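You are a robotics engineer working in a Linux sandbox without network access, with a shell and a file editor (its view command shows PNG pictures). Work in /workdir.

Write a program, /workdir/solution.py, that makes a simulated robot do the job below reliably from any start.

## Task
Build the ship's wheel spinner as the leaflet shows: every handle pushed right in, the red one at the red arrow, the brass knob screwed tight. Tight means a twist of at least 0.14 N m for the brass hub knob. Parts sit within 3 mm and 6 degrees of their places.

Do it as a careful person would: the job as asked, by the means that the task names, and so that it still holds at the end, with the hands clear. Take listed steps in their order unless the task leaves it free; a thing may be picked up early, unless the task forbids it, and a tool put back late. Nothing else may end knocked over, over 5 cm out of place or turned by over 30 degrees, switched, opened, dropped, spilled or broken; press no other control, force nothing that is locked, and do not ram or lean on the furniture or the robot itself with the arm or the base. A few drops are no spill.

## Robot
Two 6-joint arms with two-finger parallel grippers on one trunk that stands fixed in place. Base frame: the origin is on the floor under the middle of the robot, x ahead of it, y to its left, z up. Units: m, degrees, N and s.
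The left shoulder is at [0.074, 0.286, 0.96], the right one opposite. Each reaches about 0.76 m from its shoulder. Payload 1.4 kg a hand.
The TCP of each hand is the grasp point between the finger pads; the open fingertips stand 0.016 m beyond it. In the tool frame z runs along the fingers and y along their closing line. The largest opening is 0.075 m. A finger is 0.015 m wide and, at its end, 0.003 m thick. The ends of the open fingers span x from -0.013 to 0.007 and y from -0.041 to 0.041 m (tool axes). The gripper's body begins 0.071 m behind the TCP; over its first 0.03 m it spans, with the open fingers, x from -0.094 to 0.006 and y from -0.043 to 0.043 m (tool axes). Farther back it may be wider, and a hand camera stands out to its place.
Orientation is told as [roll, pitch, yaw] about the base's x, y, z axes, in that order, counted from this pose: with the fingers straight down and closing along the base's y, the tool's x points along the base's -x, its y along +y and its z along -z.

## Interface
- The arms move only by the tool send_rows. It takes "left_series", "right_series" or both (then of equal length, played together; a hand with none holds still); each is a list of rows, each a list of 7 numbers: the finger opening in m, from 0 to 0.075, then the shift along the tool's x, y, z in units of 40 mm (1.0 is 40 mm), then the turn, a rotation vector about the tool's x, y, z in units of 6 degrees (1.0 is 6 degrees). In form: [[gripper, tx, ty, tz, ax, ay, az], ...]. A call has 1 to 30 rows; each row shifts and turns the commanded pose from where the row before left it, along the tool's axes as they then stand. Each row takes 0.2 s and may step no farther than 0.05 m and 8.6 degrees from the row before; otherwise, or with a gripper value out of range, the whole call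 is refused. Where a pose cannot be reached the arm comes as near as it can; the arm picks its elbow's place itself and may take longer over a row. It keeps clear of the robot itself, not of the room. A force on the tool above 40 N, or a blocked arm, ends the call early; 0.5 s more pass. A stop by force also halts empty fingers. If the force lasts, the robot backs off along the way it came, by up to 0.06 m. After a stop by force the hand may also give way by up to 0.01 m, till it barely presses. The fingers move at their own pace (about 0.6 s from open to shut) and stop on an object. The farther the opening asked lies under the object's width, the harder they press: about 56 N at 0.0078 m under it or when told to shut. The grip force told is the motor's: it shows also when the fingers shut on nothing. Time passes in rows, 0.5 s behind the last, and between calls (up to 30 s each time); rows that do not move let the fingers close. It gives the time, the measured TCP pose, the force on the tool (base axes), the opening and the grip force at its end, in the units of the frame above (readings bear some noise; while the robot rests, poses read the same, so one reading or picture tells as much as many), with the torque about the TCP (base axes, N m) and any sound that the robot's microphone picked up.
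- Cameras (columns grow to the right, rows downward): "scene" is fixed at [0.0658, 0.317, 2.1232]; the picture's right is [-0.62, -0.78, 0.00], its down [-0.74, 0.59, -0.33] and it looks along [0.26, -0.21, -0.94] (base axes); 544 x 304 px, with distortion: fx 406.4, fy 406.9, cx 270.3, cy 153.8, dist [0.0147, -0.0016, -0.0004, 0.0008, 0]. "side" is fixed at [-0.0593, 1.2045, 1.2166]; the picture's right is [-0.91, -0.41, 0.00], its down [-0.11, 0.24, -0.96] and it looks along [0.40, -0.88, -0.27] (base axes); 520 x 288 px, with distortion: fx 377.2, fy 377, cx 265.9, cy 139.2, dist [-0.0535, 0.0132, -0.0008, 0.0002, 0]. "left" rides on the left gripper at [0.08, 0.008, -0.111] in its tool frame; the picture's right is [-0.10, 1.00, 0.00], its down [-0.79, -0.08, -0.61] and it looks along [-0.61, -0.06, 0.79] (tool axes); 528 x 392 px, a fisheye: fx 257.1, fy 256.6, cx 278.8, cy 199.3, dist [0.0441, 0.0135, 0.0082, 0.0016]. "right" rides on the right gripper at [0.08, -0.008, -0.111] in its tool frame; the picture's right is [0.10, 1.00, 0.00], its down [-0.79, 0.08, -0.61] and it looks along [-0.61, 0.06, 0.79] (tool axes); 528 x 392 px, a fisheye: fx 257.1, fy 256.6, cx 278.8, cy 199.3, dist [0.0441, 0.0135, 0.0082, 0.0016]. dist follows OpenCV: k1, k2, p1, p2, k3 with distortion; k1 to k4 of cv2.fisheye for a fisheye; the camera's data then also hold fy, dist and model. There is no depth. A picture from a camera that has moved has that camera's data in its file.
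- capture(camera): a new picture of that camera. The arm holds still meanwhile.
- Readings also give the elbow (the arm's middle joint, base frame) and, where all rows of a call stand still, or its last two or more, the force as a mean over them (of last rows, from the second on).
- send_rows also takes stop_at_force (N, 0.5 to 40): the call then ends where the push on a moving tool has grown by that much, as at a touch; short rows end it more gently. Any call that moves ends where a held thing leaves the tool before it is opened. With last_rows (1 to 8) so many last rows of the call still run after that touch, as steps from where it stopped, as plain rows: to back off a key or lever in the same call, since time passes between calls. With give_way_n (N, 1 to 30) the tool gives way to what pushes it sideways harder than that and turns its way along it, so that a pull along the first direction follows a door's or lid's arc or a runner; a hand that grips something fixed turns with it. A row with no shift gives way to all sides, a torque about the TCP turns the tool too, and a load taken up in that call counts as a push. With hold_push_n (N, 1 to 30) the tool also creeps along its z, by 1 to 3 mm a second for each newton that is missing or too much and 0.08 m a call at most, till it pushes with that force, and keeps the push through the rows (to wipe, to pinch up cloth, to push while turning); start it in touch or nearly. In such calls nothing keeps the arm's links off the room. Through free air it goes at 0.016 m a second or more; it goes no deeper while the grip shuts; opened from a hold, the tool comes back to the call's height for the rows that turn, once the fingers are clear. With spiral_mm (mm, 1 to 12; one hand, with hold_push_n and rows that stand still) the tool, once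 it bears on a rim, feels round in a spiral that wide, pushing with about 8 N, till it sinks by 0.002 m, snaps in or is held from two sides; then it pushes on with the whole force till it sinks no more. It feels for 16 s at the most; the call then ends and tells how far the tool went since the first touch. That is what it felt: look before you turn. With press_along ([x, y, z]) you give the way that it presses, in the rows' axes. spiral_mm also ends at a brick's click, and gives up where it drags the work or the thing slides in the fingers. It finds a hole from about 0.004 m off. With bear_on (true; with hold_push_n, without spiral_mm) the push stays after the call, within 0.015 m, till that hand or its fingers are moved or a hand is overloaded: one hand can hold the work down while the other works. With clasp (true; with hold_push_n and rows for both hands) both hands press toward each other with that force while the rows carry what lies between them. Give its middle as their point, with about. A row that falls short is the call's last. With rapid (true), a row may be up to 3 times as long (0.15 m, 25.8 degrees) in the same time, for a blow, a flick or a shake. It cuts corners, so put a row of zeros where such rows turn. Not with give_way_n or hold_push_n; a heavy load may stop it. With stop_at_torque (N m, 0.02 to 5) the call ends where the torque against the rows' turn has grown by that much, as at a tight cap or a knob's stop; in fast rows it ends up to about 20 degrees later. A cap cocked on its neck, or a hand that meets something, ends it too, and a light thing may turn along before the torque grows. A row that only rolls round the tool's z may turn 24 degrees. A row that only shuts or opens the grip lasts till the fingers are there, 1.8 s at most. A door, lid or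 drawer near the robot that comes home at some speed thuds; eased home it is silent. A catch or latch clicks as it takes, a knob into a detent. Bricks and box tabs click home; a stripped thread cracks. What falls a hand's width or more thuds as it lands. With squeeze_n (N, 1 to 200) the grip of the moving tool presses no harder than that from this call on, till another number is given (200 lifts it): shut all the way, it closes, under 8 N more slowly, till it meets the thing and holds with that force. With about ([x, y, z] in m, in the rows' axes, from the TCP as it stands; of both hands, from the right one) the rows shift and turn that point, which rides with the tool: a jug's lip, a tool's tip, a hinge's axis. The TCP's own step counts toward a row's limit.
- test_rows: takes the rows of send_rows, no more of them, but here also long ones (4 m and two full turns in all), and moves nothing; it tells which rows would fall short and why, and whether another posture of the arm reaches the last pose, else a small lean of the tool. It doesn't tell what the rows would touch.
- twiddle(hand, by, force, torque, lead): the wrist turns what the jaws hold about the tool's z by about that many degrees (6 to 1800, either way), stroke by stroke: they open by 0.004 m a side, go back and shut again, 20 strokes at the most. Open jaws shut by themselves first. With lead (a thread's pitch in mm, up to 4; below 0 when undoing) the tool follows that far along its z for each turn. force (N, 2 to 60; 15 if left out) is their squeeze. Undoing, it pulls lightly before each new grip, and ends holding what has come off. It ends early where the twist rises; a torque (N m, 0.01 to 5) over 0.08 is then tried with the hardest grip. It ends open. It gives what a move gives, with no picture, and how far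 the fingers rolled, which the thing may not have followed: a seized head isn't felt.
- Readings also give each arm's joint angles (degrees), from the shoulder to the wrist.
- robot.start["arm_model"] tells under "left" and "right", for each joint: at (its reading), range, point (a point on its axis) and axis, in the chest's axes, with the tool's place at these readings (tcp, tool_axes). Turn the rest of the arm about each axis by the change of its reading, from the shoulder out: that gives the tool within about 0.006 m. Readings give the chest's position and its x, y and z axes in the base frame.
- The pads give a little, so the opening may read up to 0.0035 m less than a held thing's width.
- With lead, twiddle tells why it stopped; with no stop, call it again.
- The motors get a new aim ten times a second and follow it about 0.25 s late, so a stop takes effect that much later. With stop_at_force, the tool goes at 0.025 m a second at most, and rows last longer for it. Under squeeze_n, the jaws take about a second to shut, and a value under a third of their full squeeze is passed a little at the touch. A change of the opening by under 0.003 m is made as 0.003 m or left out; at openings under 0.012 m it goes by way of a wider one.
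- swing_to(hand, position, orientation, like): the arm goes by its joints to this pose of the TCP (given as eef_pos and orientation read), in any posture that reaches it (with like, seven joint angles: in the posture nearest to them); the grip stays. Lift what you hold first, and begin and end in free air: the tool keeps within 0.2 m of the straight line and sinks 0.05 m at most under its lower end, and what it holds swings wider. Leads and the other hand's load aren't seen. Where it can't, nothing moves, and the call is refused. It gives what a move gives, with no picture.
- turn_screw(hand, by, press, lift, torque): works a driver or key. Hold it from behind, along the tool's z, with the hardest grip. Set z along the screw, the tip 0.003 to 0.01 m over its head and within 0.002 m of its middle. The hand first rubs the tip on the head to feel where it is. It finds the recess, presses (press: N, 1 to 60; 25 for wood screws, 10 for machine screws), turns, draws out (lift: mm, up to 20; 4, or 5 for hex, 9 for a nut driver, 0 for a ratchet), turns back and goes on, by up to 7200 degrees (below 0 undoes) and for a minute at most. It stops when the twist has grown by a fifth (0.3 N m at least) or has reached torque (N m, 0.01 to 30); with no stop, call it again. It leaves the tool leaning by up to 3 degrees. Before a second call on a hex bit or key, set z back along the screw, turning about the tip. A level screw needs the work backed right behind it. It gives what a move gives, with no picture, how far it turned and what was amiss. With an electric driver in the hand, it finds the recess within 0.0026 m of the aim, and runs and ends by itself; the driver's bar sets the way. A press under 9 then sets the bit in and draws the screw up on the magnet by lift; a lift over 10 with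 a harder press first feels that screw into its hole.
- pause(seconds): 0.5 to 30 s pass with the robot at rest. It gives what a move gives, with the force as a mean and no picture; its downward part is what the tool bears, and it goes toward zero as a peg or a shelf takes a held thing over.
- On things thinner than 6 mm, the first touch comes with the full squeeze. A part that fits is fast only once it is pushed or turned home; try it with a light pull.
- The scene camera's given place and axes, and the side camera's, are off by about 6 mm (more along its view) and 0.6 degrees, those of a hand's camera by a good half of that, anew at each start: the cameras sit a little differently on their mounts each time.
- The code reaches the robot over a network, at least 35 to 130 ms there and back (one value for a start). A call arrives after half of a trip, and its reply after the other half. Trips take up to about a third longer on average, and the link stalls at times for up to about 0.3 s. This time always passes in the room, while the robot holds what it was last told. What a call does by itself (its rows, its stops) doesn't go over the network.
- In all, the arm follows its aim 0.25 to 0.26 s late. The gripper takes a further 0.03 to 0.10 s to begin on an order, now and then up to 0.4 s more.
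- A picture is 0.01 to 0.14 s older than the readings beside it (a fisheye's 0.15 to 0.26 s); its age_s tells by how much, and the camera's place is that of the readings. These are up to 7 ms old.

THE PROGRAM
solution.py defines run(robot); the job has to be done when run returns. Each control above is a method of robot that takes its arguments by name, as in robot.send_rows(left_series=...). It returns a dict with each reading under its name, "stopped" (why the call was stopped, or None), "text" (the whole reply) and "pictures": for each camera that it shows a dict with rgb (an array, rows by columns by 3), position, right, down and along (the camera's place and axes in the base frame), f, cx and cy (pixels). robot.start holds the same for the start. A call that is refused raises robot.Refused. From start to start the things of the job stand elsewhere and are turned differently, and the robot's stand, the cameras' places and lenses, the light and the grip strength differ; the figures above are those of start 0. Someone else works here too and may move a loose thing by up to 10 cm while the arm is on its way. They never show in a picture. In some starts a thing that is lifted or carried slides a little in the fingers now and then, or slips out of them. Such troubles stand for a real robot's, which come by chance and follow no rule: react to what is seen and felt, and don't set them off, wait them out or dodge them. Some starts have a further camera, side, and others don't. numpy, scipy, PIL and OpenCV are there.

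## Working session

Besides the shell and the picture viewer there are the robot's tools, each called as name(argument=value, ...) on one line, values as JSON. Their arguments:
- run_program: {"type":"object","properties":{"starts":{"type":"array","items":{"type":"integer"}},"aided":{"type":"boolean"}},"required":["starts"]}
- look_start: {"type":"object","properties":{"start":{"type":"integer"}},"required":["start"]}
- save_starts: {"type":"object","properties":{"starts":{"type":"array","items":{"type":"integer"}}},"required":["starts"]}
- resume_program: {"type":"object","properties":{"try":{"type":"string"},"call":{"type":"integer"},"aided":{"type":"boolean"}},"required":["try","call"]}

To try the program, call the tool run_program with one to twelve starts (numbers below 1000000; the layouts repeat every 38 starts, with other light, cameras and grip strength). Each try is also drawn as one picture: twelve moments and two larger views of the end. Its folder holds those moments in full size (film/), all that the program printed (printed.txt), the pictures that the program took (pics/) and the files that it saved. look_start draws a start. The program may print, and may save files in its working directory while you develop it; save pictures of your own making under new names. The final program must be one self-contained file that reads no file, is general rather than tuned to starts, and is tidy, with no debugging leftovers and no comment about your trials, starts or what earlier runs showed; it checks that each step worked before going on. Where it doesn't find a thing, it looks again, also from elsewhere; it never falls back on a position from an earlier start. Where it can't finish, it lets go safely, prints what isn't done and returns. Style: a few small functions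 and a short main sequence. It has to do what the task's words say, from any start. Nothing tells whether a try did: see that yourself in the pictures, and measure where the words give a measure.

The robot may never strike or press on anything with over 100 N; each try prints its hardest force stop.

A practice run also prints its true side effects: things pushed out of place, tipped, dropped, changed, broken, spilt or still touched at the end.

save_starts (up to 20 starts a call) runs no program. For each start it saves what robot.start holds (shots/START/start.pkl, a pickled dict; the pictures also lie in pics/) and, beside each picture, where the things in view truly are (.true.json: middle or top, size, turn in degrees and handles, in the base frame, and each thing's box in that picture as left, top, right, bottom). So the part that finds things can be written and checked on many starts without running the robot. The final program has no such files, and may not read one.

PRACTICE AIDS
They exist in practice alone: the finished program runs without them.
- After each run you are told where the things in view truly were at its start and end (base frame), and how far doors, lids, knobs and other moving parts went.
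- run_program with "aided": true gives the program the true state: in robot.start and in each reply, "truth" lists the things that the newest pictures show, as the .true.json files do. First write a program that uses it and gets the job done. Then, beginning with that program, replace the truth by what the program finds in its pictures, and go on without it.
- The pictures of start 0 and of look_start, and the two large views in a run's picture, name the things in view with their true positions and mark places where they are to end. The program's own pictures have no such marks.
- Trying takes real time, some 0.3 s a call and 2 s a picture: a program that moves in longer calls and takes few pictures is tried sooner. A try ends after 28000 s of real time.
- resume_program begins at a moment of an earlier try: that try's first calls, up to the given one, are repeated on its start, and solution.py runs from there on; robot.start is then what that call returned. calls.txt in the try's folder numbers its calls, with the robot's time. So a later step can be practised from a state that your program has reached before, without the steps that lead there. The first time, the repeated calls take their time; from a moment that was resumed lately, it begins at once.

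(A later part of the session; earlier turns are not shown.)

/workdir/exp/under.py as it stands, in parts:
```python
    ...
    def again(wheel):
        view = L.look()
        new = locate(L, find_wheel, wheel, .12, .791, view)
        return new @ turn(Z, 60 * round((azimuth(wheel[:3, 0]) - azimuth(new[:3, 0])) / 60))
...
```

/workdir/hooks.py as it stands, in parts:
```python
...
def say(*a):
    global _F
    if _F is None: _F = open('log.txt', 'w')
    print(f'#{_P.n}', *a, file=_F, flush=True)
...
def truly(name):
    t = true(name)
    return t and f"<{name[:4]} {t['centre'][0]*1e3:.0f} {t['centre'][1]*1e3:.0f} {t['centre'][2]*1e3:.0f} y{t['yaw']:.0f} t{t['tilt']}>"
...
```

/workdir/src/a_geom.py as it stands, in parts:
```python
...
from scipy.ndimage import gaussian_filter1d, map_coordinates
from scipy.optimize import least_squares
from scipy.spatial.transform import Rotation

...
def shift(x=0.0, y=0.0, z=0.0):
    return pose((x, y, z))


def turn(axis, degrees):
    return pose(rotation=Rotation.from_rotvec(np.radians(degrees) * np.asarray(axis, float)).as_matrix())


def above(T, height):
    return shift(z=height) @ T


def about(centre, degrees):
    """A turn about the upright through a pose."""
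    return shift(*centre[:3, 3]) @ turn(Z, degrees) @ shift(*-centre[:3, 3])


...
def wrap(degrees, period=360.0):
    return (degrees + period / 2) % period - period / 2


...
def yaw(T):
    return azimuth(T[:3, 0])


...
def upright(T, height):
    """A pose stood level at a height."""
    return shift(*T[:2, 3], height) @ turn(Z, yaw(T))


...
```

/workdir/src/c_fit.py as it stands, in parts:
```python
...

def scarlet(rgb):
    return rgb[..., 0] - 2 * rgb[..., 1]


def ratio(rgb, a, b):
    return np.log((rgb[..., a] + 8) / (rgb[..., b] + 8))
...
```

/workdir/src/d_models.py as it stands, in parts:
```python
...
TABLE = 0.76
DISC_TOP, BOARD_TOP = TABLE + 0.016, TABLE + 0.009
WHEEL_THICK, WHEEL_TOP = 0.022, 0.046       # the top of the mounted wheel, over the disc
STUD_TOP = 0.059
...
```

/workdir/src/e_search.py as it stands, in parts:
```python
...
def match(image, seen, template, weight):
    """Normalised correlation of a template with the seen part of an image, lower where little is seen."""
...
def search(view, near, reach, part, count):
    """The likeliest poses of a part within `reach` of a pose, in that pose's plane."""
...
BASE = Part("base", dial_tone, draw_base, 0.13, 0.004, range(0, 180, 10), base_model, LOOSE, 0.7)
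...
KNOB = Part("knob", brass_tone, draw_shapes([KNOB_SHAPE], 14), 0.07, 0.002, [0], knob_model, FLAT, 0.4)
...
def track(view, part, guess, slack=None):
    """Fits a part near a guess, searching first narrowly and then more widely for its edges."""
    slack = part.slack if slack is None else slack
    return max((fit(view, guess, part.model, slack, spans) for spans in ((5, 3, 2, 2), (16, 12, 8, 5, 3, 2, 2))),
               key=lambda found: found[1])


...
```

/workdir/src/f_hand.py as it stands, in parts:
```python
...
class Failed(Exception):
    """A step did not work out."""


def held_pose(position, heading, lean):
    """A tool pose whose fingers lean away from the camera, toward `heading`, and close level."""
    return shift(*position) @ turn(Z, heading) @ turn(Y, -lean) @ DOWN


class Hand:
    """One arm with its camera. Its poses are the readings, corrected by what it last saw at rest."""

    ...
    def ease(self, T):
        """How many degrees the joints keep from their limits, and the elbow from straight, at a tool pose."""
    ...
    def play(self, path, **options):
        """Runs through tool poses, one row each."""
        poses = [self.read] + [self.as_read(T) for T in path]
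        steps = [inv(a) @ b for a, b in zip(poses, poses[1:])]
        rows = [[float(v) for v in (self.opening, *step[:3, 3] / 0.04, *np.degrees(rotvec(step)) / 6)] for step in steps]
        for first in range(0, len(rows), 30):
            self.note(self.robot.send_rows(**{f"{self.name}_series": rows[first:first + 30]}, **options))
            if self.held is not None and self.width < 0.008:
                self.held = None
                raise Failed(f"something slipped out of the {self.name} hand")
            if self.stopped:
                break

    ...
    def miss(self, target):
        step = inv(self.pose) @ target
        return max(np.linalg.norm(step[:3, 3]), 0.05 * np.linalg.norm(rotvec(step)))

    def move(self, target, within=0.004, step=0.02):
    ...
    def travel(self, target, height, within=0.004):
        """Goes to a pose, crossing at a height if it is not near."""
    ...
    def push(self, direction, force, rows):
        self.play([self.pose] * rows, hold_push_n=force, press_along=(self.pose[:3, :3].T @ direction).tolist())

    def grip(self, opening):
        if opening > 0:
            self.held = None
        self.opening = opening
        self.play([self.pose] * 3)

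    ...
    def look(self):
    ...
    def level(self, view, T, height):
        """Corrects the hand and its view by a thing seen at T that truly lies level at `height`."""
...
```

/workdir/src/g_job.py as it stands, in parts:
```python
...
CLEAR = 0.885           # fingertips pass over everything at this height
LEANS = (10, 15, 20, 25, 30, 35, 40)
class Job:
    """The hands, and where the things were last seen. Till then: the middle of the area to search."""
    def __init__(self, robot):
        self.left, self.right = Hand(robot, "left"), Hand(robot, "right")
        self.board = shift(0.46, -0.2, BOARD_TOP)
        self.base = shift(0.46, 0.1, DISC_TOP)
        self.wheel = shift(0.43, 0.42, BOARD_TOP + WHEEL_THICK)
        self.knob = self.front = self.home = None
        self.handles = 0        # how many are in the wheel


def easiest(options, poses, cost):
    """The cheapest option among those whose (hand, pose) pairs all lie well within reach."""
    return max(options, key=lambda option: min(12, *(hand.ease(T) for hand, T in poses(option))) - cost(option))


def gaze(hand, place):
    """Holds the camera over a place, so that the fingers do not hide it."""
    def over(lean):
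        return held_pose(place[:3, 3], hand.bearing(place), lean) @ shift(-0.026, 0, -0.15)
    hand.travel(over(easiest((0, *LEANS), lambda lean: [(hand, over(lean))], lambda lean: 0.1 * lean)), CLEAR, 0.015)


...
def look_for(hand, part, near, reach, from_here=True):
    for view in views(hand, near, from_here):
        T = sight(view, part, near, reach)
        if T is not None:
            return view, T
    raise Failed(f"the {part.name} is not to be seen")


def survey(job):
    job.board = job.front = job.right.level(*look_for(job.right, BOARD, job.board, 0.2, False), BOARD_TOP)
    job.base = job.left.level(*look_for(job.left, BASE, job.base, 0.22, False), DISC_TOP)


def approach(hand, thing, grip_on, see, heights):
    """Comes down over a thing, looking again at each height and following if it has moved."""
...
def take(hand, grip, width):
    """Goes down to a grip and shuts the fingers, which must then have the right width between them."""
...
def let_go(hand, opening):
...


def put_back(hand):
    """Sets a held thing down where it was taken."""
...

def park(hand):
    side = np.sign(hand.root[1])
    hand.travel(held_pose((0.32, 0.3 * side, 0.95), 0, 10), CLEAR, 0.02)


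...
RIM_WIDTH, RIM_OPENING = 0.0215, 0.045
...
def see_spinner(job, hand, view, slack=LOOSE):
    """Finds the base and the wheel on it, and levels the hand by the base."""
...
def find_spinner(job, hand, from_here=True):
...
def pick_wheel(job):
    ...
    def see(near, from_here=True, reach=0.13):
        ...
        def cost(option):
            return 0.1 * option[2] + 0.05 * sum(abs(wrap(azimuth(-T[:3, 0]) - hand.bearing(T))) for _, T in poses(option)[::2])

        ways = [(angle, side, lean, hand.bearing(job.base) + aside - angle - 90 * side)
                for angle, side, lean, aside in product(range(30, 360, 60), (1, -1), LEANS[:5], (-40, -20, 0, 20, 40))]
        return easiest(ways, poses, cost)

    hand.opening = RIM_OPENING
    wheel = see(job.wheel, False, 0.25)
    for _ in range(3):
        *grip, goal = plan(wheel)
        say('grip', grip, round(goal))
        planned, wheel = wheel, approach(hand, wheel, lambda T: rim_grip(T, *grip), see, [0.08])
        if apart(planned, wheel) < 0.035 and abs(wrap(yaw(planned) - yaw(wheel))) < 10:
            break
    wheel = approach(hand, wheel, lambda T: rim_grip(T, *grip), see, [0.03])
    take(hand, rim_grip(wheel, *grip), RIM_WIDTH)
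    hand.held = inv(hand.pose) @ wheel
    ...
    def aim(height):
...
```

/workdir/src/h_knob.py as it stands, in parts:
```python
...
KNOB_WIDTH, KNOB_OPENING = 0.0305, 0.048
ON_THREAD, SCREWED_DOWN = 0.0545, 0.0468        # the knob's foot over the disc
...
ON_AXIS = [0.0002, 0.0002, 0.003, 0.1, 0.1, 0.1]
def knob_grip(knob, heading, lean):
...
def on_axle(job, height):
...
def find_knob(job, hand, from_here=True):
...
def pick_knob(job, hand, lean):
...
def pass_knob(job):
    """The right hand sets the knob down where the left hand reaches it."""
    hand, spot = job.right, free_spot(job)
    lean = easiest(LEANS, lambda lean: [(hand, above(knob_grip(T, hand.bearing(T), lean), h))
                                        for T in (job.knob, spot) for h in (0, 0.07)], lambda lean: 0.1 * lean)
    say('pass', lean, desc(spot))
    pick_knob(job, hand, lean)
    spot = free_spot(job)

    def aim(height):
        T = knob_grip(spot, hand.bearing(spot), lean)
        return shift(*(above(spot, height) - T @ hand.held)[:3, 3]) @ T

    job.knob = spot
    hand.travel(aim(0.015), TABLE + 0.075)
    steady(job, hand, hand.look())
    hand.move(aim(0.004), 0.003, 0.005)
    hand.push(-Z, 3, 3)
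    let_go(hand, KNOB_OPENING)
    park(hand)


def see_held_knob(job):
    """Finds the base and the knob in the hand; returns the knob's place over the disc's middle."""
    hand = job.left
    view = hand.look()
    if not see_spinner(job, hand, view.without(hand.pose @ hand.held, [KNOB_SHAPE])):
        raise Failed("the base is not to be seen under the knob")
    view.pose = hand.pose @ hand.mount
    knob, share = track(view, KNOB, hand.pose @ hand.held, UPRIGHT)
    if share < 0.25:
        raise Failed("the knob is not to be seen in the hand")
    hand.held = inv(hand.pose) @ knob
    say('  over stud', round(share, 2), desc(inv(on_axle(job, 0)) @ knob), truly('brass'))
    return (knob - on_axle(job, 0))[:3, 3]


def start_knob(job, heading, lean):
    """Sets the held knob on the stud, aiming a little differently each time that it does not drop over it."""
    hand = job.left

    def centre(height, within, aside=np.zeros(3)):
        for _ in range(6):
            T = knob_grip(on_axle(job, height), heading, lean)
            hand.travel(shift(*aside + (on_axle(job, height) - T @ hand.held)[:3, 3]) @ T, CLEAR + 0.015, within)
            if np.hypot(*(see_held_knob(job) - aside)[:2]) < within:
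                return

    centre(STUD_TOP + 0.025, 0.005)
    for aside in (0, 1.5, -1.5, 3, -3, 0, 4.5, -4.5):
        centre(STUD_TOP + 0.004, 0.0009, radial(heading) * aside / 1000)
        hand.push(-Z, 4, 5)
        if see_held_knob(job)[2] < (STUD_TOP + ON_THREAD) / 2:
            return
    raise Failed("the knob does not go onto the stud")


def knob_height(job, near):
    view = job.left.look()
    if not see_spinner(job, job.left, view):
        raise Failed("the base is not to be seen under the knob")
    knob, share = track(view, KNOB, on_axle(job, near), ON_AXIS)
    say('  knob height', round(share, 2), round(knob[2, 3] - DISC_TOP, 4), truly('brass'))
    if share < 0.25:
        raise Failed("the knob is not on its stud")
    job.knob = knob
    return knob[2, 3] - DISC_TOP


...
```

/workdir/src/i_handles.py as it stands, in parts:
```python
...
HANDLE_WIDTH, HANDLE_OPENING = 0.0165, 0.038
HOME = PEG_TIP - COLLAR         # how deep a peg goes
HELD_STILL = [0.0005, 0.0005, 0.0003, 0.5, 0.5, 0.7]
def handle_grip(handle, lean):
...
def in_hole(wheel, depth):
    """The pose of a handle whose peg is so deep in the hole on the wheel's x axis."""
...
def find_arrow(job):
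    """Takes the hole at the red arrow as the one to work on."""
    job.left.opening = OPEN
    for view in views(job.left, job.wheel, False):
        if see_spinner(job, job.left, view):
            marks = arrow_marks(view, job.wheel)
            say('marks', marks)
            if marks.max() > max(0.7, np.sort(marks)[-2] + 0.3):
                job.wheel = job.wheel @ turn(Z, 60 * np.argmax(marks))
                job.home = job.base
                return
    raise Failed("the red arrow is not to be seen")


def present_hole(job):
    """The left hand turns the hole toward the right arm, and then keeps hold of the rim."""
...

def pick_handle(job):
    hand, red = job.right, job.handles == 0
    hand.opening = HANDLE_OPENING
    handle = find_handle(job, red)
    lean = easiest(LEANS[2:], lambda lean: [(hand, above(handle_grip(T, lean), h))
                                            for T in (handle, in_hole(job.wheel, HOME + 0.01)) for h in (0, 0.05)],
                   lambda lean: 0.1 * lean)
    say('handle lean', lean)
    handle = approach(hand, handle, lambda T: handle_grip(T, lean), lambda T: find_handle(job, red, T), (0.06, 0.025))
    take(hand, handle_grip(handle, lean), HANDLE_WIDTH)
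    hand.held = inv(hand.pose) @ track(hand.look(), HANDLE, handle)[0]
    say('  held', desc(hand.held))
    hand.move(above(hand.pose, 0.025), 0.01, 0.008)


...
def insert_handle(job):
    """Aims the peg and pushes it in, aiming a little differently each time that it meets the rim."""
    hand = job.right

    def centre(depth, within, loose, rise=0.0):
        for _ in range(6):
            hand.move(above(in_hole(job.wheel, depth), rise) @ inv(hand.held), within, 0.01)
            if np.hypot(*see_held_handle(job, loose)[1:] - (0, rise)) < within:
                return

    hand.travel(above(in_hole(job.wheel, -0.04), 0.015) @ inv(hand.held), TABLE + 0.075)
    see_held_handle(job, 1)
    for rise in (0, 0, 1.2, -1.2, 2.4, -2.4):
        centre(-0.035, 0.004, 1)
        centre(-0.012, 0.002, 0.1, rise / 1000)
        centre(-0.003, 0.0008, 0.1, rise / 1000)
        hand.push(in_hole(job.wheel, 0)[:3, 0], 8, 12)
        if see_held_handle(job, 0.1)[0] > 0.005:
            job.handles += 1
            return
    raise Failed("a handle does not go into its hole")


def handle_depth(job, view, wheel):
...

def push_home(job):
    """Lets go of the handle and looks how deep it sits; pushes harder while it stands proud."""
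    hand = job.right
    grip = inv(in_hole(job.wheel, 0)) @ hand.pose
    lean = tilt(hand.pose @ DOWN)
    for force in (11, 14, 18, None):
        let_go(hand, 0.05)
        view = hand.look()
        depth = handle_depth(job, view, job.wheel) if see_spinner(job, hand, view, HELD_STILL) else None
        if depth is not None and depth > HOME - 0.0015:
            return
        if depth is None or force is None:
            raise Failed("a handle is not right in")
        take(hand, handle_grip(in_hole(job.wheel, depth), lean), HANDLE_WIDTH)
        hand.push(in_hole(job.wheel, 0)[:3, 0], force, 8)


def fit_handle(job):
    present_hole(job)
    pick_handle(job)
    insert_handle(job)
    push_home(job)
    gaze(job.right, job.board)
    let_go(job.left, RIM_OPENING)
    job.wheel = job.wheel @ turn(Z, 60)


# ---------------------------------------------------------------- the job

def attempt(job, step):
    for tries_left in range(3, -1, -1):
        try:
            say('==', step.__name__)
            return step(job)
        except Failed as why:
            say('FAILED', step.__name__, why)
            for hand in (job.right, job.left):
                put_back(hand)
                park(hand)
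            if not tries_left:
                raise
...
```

View /workdir/v/a.png

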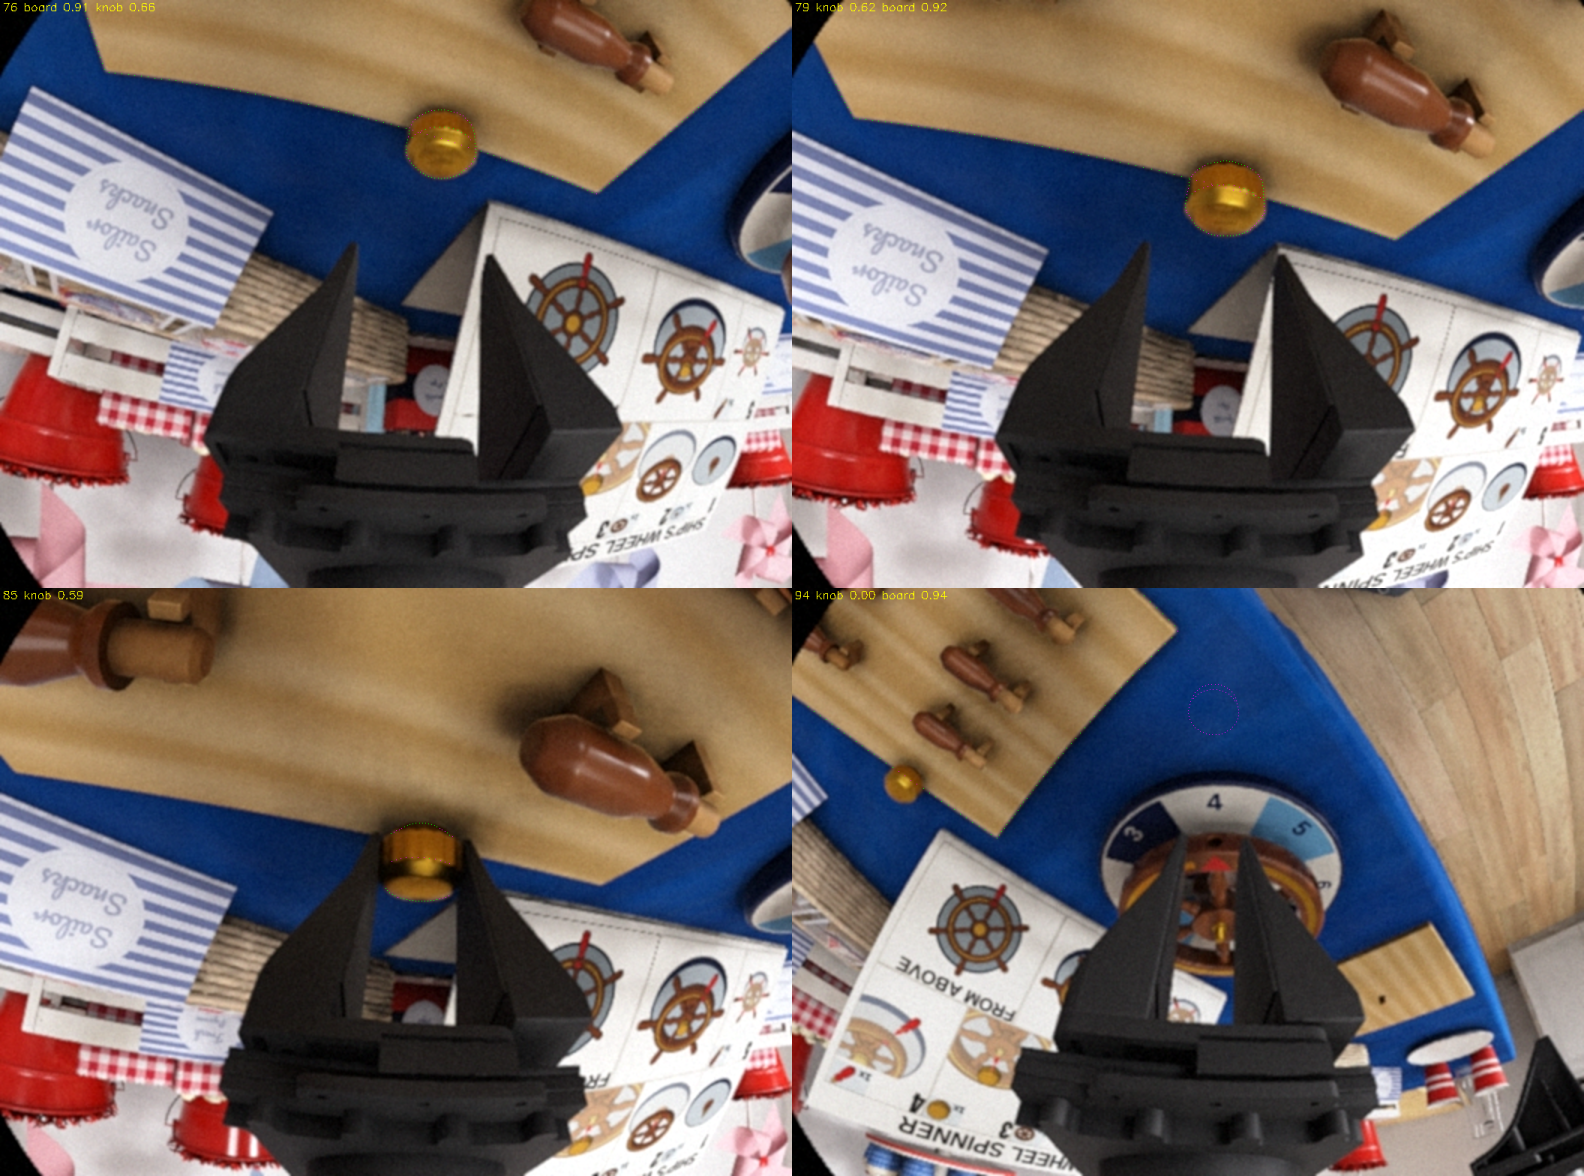

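```bash
cd /workdir; cat runs/022_start0/printed.txt | head -30; python3 - <<'E'
import re
def sub(f,a,b,c=1):
    s=open(f).read(); assert a in s,(f,a); open(f,'w').write(s.replace(a,b,c))
sub('src/a_geom.py','from scipy.optimize import least_squares\n','')
sub('src/c_fit.py','''def scarlet(rgb):
    return rgb[..., 0] - 2 * rgb[..., 1]


''','') if 'def scarlet' in open('src/c_fit.py').read() else sub('src/b_view.py','''def scarlet(rgb):
    return rgb[..., 0] - 2 * rgb[..., 1]


''','')
sub('src/f_hand.py','''    """A step did not work out."""
''','''    """A step did not work out."""


class Slipped(Failed):
    """A thing left the fingers, over this place."""

    def __init__(self, place):
        super().__init__("a part slipped out of the fingers")
        self.place = place
''')
sub('src/f_hand.py','''                self.held = None
                raise Failed(f"something slipped out of the {self.name} hand")''','''                place, self.held = self.pose @ self.held, None
                raise Slipped(place)''')
sub('src/g_job.py','''        self.knob = self.front = self.home = None
        self.handles = 0        # how many are in the wheel
''','''        self.knob = self.front = None
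        self.fallen = None      # where the part of the present step slipped out
        self.started = False    # whether that part is on its stud or in its hole
        self.handles = 0        # how many are right in
''')
sub('src/g_job.py','''    job.base = job.left.level(*look_for(job.left, BASE, job.base, 0.22, False), DISC_TOP)
''','''    job.base = job.left.level(*look_for(job.left, BASE, job.base, 0.22, False), DISC_TOP)
    job.knob = job.board @ shift(0.06, 0)
''')
sub('src/g_job.py','''    wheel = see(job.wheel, False, 0.25)
''','''    if job.fallen is not None:
        job.wheel, job.fallen = upright(job.fallen, BOARD_TOP + WHEEL_THICK), None
    wheel = see(job.wheel, False, 0.25)
''')
s=open('src/h_knob.py').read()
s=s[:s.index('def knob_height')]+'''def see_knob_on_stud(job):
    """Finds the base and the knob on the stud; returns the height of the knob's foot over the disc."""
    view = find_spinner(job, job.left)
    knob, share = track(view, KNOB, on_axle(job, job.knob[2, 3] - DISC_TOP), ON_AXIS)
    say('  knob height', round(share, 2), round(knob[2, 3] - DISC_TOP, 4), truly('brass'))
    if share < 0.25:
        job.started, job.fallen = False, job.base
        raise Failed("the knob is not on its stud")
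    job.knob = knob
    return knob[2, 3] - DISC_TOP


def twist(job, degrees, torque):
    """Turns the gripped knob clockwise; tells whether the torque stopped it."""
    hand = job.left
    hand.play([about(job.base, -a) @ hand.pose for a in np.linspace(0, degrees, 21)[1:]], stop_at_torque=torque)
    say('twist', degrees, hand.stopped and hand.stopped[:50], hand.torque)
    return bool(hand.stopped) and "torque" in hand.stopped


def screw_knob(job, heading, lean, swing):
    """Runs the knob down stroke by stroke. It is tight once it stalls the wrist or takes the base along."""
    hand, down = job.left, False
    for _ in range(80):
        if hand.opening > 0:
            if hand.miss(knob_grip(job.knob, heading, lean)) > 0.003:
                hand.move(knob_grip(job.knob, heading, lean), 0.003)
            hand.grip(0)
        facing = yaw(job.base)
        stalled = twist(job, 14, 0.3) if down else twist(job, 2 * swing, 0.2)
        hand.grip(KNOB_OPENING - 0.005)
        hand.move(knob_grip(job.knob, heading, lean), 0.004)
        height = see_knob_on_stud(job)
        resists = (stalled or wrap(facing - yaw(job.base)) > 4) and height < SCREWED_DOWN + 0.0015
        if resists and down:
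            return
        down = resists or down and stalled
    raise Failed("the knob does not get tight")


def fit_knob(job):
    hand = job.left
    bearing = hand.bearing(job.base)
    lean, swing = easiest(
        product(LEANS, (30, 40, 50)),
        lambda way: [(hand, knob_grip(on_axle(job, h), bearing + a, way[0])) for h in (0.045, 0.09) for a in (-way[1], way[1])],
        lambda way: 0.2 * way[0] - 0.1 * way[1])
    say('lean, swing', lean, swing)
    if job.started:
        hand.opening = KNOB_OPENING
        approach(hand, job.knob, lambda T: knob_grip(T, bearing + swing, lean),
                 lambda _: on_axle(job, see_knob_on_stud(job)), [0.04])
    else:
        fetch_knob(job, lean)
        start_knob(job, bearing + swing, lean)
    screw_knob(job, bearing + swing, lean, swing)
    let_go(hand, KNOB_OPENING)
'''
s=s.replace('''    job.knob = spot
    hand.travel(aim(0.015)''','''    hand.travel(aim(0.015)''').replace('''    let_go(hand, KNOB_OPENING)
    park(hand)

''','''    job.knob = spot
    let_go(hand, KNOB_OPENING)
    park(hand)


def fetch_knob(job, lean):
    """Gets the knob into the left hand, with the right hand's help where it lies too far off."""
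    def left_reaches():
        return job.left.ease(above(knob_grip(job.knob, job.left.bearing(job.knob), lean), 0.05)) > 0

    if job.fallen is not None:
        job.knob, job.fallen = upright(job.fallen, TABLE), None
    finder, other = (job.left, job.right) if job.knob[1, 3] > job.base[1, 3] - 0.16 else (job.right, job.left)
    park(other)
    find_knob(job, finder, False)
    if left_reaches():
        park(job.right)
    else:
        park(job.left)
        pass_knob(job)
    pick_knob(job, job.left, lean)

''').replace('''        if see_held_knob(job)[2] < (STUD_TOP + ON_THREAD) / 2:
            return''','''        if see_held_knob(job)[2] < (STUD_TOP + ON_THREAD) / 2:
            job.knob, job.started, hand.held = on_axle(job, ON_THREAD), True, None
            return''')
open('src/h_knob.py','w').write(s)
sub('src/g_job.py','''    side = np.sign(hand.root[1])
    hand.travel(held_pose((0.32, 0.3 * side, 0.95), 0, 10), CLEAR, 0.02)
''','''    rest = held_pose((0.32, 0.3 * np.sign(hand.root[1]), 0.95), 0, 10)
    if hand.miss(rest) > 0.03:
        hand.travel(rest, CLEAR, 0.02)
''')
sub('src/i_handles.py','''                job.home = job.base
''','')
sub('src/i_handles.py','''            job.handles += 1
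            return
    raise Failed("a handle does''','''            job.started, hand.held = True, None
            return
    raise Failed("a handle does''')
s=open('src/i_handles.py').read()
s=s[:s.index('def push_home')]+'''def push_home(job):
    """Lets go of the handle and looks how deep it sits; pushes harder while it stands proud."""
    hand = job.right
    lean = handle_lean(job, in_hole(job.wheel, HOME))
    for force in (11, 14, 18, None):
        hand.grip(0.05)
        hand.travel(above(handle_grip(in_hole(job.wheel, HOME), lean), 0.045), CLEAR, 0.006)
        view = hand.look()
        if not see_spinner(job, hand, view, HELD_STILL):
            raise Failed("the base is not to be seen under the handle")
        depth = handle_depth(job, view, job.wheel)
        if depth is None:
            job.started, job.fallen = False, in_hole(job.wheel, 0)
            raise Failed("a handle is not in its hole")
        if depth > HOME - 0.0015:
            return
        if force is not None:
            take(hand, handle_grip(in_hole(job.wheel, depth), lean), HANDLE_WIDTH)
            hand.push(in_hole(job.wheel, 0)[:3, 0], force, 8)
    raise Failed("a handle is not right in")


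def fit_handle(job):
    present_hole(job)
    if not job.started:
        pick_handle(job)
        insert_handle(job)
    push_home(job)
    gaze(job.right, job.board)
    let_go(job.left, RIM_OPENING)
    job.wheel, job.handles = job.wheel @ turn(Z, 60), job.handles + 1


# ---------------------------------------------------------------- the job

def attempt(job, step):
    """Does a step; where it fails, the hands let go and stand back, and it is tried again."""
    job.fallen, job.started = None, False
    for tries_left in range(4, -1, -1):
        try:
            say('==', step.__name__)
            return step(job)
        except Failed as why:
            say('FAILED', step.__name__, why)
            if isinstance(why, Slipped):
                job.fallen = why.place
            for hand in (job.right, job.left):
                put_back(hand)
                park(hand)
            if not tries_left:
                raise


def run(robot):
    job = Job(robot)
    try:
        for step in (survey, mount_wheel, fit_knob, find_arrow, *[fit_handle] * 6):
            attempt(job, step)
    except Failed as why:
        print("Not done:", why)
    for hand in (job.right, job.left):
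        park(hand)
'''
s=s.replace('''def pick_handle(job):''','''def handle_lean(job, handle):
    places = (handle, in_hole(job.wheel, HOME + 0.01))
    return easiest(LEANS[2:], lambda lean: [(job.right, above(handle_grip(T, lean), h)) for T in places for h in (0, 0.05)],
                   lambda lean: 0.1 * lean)


def pick_handle(job):''').replace('''    lean = easiest(LEANS[2:], lambda lean: [(hand, above(handle_grip(T, lean), h))
                                            for T in (handle, in_hole(job.wheel, HOME + 0.01)) for h in (0, 0.05)],
                   lambda lean: 0.1 * lean)
''','''    lean = handle_lean(job, handle)
''')
open('src/i_handles.py','w').write(s)
E
./build.sh
cat > lg.py <<'E'
# lg.py run [from to] : the log without the fit lines
import sys,glob,re
d=sorted(glob.glob('runs/'+sys.argv[1]+'*'))
a,b=(int(sys.argv[2]),int(sys.argv[3])) if len(sys.argv)>3 else (0,1e9)
pat=sys.argv[4] if len(sys.argv)>4 else r'^#\d+ (?!   )'
for r in d:
    if len(d)>1: print('--',r)
    for l in open(r+'/log.txt'):
        m=re.match(r'#(\d+)',l)
        if m and a<=int(m[1])<=b and re.search(pat,l): print(re.sub(r' +',' ',l.rstrip()).replace('[ ','[')[:190])
E
```

```text
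Not done: the knob is not to be seen
calls 137 cpu 20 robot time 169.4
1372 solution.py
```

run_program(starts=[0,1,2,4], aided=true)

```text
start 0: the program ran to its end; ended at 969 s after 539 calls; force stops 0; side effects: none; picture: runs/023_start0/film.png
truly, at the start (base frame, m): numbered spinner base middle [0.515, 0.097, 0.797], turned -84.0 degrees; ship wheel middle [0.475, 0.397, 0.78], turned -86.0 degrees; wheel handle middle [0.432, -0.152, 0.788], turned 172.0 degrees; wheel handle middle [0.432, -0.277, 0.788], turned 172.0 degrees; wheel handle middle [0.49, -0.152, 0.788], turned 172.0 degrees; red wheel handle middle [0.49, -0.277, 0.788], turned 172.0 degrees; wheel handle middle [0.548, -0.152, 0.788], turned 172.0 degrees; wheel handle middle [0.548, -0.277, 0.788], turned 172.0 degrees; brass hub knob middle [0.625, -0.181, 0.781], turned -116.0 degrees; handle board middle [0.512, -0.215, 0.773], turned -90.0 degrees
truly, at the end (base frame, m): numbered spinner base middle [0.534, 0.102, 0.797], turned -83.0 degrees; ship wheel middle [0.533, 0.102, 0.811], turned -145.0 degrees; wheel handle middle [0.432, -0.152, 0.788], turned 179.0 degrees; wheel handle middle [0.432, -0.277, 0.788], turned 179.0 degrees; wheel handle middle [0.49, -0.152, 0.788], turned 179.0 degrees; red wheel handle middle [0.45, 0.043, 0.81], turned -43.0 degrees; wheel handle middle [0.548, -0.152, 0.788], turned 179.0 degrees; wheel handle middle [0.548, -0.277, 0.788], turned 179.0 degrees; brass hub knob middle [0.534, 0.102, 0.836], turned -22.0 degrees; handle board middle [0.512, -0.215, 0.773], turned -90.0 degrees; wheel board middle [0.499, 0.446, 0.771], turned -89.0 degrees; side plate middle [0.48, -0.64, 0.77], turned -90.0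 degrees; striped menu card middle [0.727, -0.354, 0.799], turned -121.0 degrees
Not done: no handle is to be seen
calls 539 cpu 231 robot time 969.0

start 1: the program ran to its end; ended at 508 s after 360 calls; force stops 0; side effects: none; picture: runs/023_start1/film.png
truly, at the start (base frame, m): numbered spinner base middle [0.43, 0.209, 0.797], turned -91.0 degrees; ship wheel middle [0.389, 0.553, 0.78], turned 153.0 degrees; wheel handle middle [0.382, -0.052, 0.788], turned 172.0 degrees; wheel handle middle [0.382, -0.177, 0.788], turned 172.0 degrees; wheel handle middle [0.44, -0.052, 0.788], turned 172.0 degrees; red wheel handle middle [0.44, -0.177, 0.788], turned 172.0 degrees; wheel handle middle [0.498, -0.052, 0.788], turned 172.0 degrees; wheel handle middle [0.498, -0.177, 0.788], turned 172.0 degrees; brass hub knob middle [0.576, -0.082, 0.781], turned -64.0 degrees; side plate middle [0.43, -0.54, 0.77], turned -90.0 degrees; handle board middle [0.462, -0.115, 0.773], turned -90.0 degrees
truly, at the end (base frame, m): numbered spinner base middle [0.43, 0.209, 0.797], turned -91.0 degrees; ship wheel middle [0.429, 0.208, 0.811], turned 83.0 degrees; wheel handle middle [0.382, -0.052, 0.788], turned 179.0 degrees; wheel handle middle [0.382, -0.177, 0.788], turned 179.0 degrees; wheel handle middle [0.44, -0.052, 0.788], turned 179.0 degrees; red wheel handle middle [0.44, -0.177, 0.788], turned 179.0 degrees; wheel handle middle [0.498, -0.052, 0.788], turned 179.0 degrees; wheel handle middle [0.498, -0.177, 0.788], turned 179.0 degrees; brass hub knob middle [0.337, 0.079, 0.772], turned -28.0 degrees; handle board middle [0.462, -0.115, 0.773], turned -90.0 degrees; side plate middle [0.43, -0.54, 0.77], turned -90.0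 degrees; wheel board middle [0.445, 0.538, 0.771], turned -88.0 degrees; striped menu card middle [0.677, -0.254, 0.799], turned -121.0 degrees; wrapped lifebuoy biscuit middle [0.694, -0.387, 0.831], turned -119.0 degrees; wrapped lifebuoy biscuit middle [0.695, -0.386, 0.813], turned -122.0 degrees; wrapped sailboat biscuit middle [0.695, -0.387, 0.795], turned -123.0 degrees
Not done: a part slipped out of the fingers
calls 360 cpu 153 robot time 508.2

start 2: the program ran to its end; ended at 399 s after 251 calls; force stops 0; side effects: none; picture: runs/023_start2/film.png
truly, at the start (base frame, m): numbered spinner base middle [0.474, 0.085, 0.797], turned -113.0 degrees; ship wheel middle [0.468, 0.477, 0.78], turned -25.0 degrees; wheel handle middle [0.433, -0.186, 0.788], turned 171.0 degrees; wheel handle middle [0.431, -0.311, 0.788], turned 171.0 degrees; wheel handle middle [0.491, -0.187, 0.788], turned 171.0 degrees; red wheel handle middle [0.489, -0.312, 0.788], turned 171.0 degrees; wheel handle middle [0.549, -0.188, 0.788], turned 171.0 degrees; wheel handle middle [0.547, -0.313, 0.788], turned 171.0 degrees; brass hub knob middle [0.6, -0.222, 0.781], turned -91.0 degrees; side plate middle [0.48, -0.64, 0.77], turned -90.0 degrees; handle board middle [0.512, -0.251, 0.773], turned -91.0 degrees
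truly, at the end (base frame, m): numbered spinner base middle [0.474, 0.085, 0.797], turned -113.0 degrees; ship wheel middle [0.474, 0.086, 0.811], turned -94.0 degrees; wheel handle middle [0.433, -0.186, 0.788], turned 178.0 degrees; wheel handle middle [0.431, -0.311, 0.788], turned 178.0 degrees; wheel handle middle [0.491, -0.187, 0.788], turned 178.0 degrees; red wheel handle middle [0.489, -0.312, 0.788], turned 178.0 degrees; wheel handle middle [0.549, -0.188, 0.788], turned 178.0 degrees; wheel handle middle [0.547, -0.313, 0.788], turned 178.0 degrees; brass hub knob middle [0.407, -0.056, 0.772], turned -64.0 degrees; handle board middle [0.512, -0.251, 0.773], turned -91.0 degrees; wheel board middle [0.495, 0.427, 0.771], turned -91.0 degrees; side plate middle [0.48, -0.64, 0.77], turned -90.0 degrees; striped menu card middle [0.727, -0.354, 0.799], turned -121.0 degrees
Not done: the hand does not get over the thing
calls 251 cpu 111 robot time 398.9

start 4: the program ran to its end; ended at 1048 s after 634 calls; force stops 5, the hardest at 46 N; side effects: none; picture: runs/023_start4/film.png
truly, at the start (base frame, m): numbered spinner base middle [0.44, 0.158, 0.797], turned 17.0 degrees; ship wheel middle [0.422, 0.471, 0.78], turned 130.0 degrees; wheel handle middle [0.382, -0.102, 0.788], turned 172.0 degrees; wheel handle middle [0.382, -0.227, 0.788], turned 172.0 degrees; wheel handle middle [0.44, -0.102, 0.788], turned 172.0 degrees; red wheel handle middle [0.44, -0.227, 0.788], turned 172.0 degrees; wheel handle middle [0.498, -0.102, 0.788], turned 172.0 degrees; wheel handle middle [0.498, -0.227, 0.788], turned 172.0 degrees; brass hub knob middle [0.575, -0.12, 0.781], turned -45.0 degrees; handle board middle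 [0.462, -0.165, 0.773], turned -90.0 degrees
truly, at the end (base frame, m): numbered spinner base middle [0.444, 0.209, 0.797], turned -11.0 degrees; ship wheel middle [0.444, 0.209, 0.811], turned -127.0 degrees; wheel handle middle [0.384, -0.101, 0.788], turned 180.0 degrees; wheel handle middle [0.384, -0.226, 0.788], turned 180.0 degrees; wheel handle middle [0.442, -0.101, 0.788], turned 180.0 degrees; red wheel handle middle [0.383, 0.128, 0.81], turned 130.0 degrees; wheel handle middle [0.5, -0.102, 0.788], turned 180.0 degrees; wheel handle middle [0.5, -0.227, 0.788], turned 180.0 degrees; brass hub knob middle [0.444, 0.209, 0.836], turned 36.0 degrees; handle board middle [0.463, -0.165, 0.773], turned -90.0 degrees; wheel board middle [0.458, 0.456, 0.771], turned -90.0 degrees; side plate middle [0.43, -0.59, 0.77], turned -90.0 degrees; striped menu card middle [0.677, -0.304, 0.799], turned -121.0 degrees; wrapped lifebuoy biscuit middle [0.694, -0.437, 0.831], turned -119.0 degrees; wrapped lifebuoy biscuit middle [0.695, -0.436, 0.813], turned -122.0 degrees; wrapped sailboat biscuit middle [0.695, -0.437, 0.795], turned -123.0 degrees
Not done: no handle is to be seen
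calls 634 cpu 194 robot time 1048.3
```

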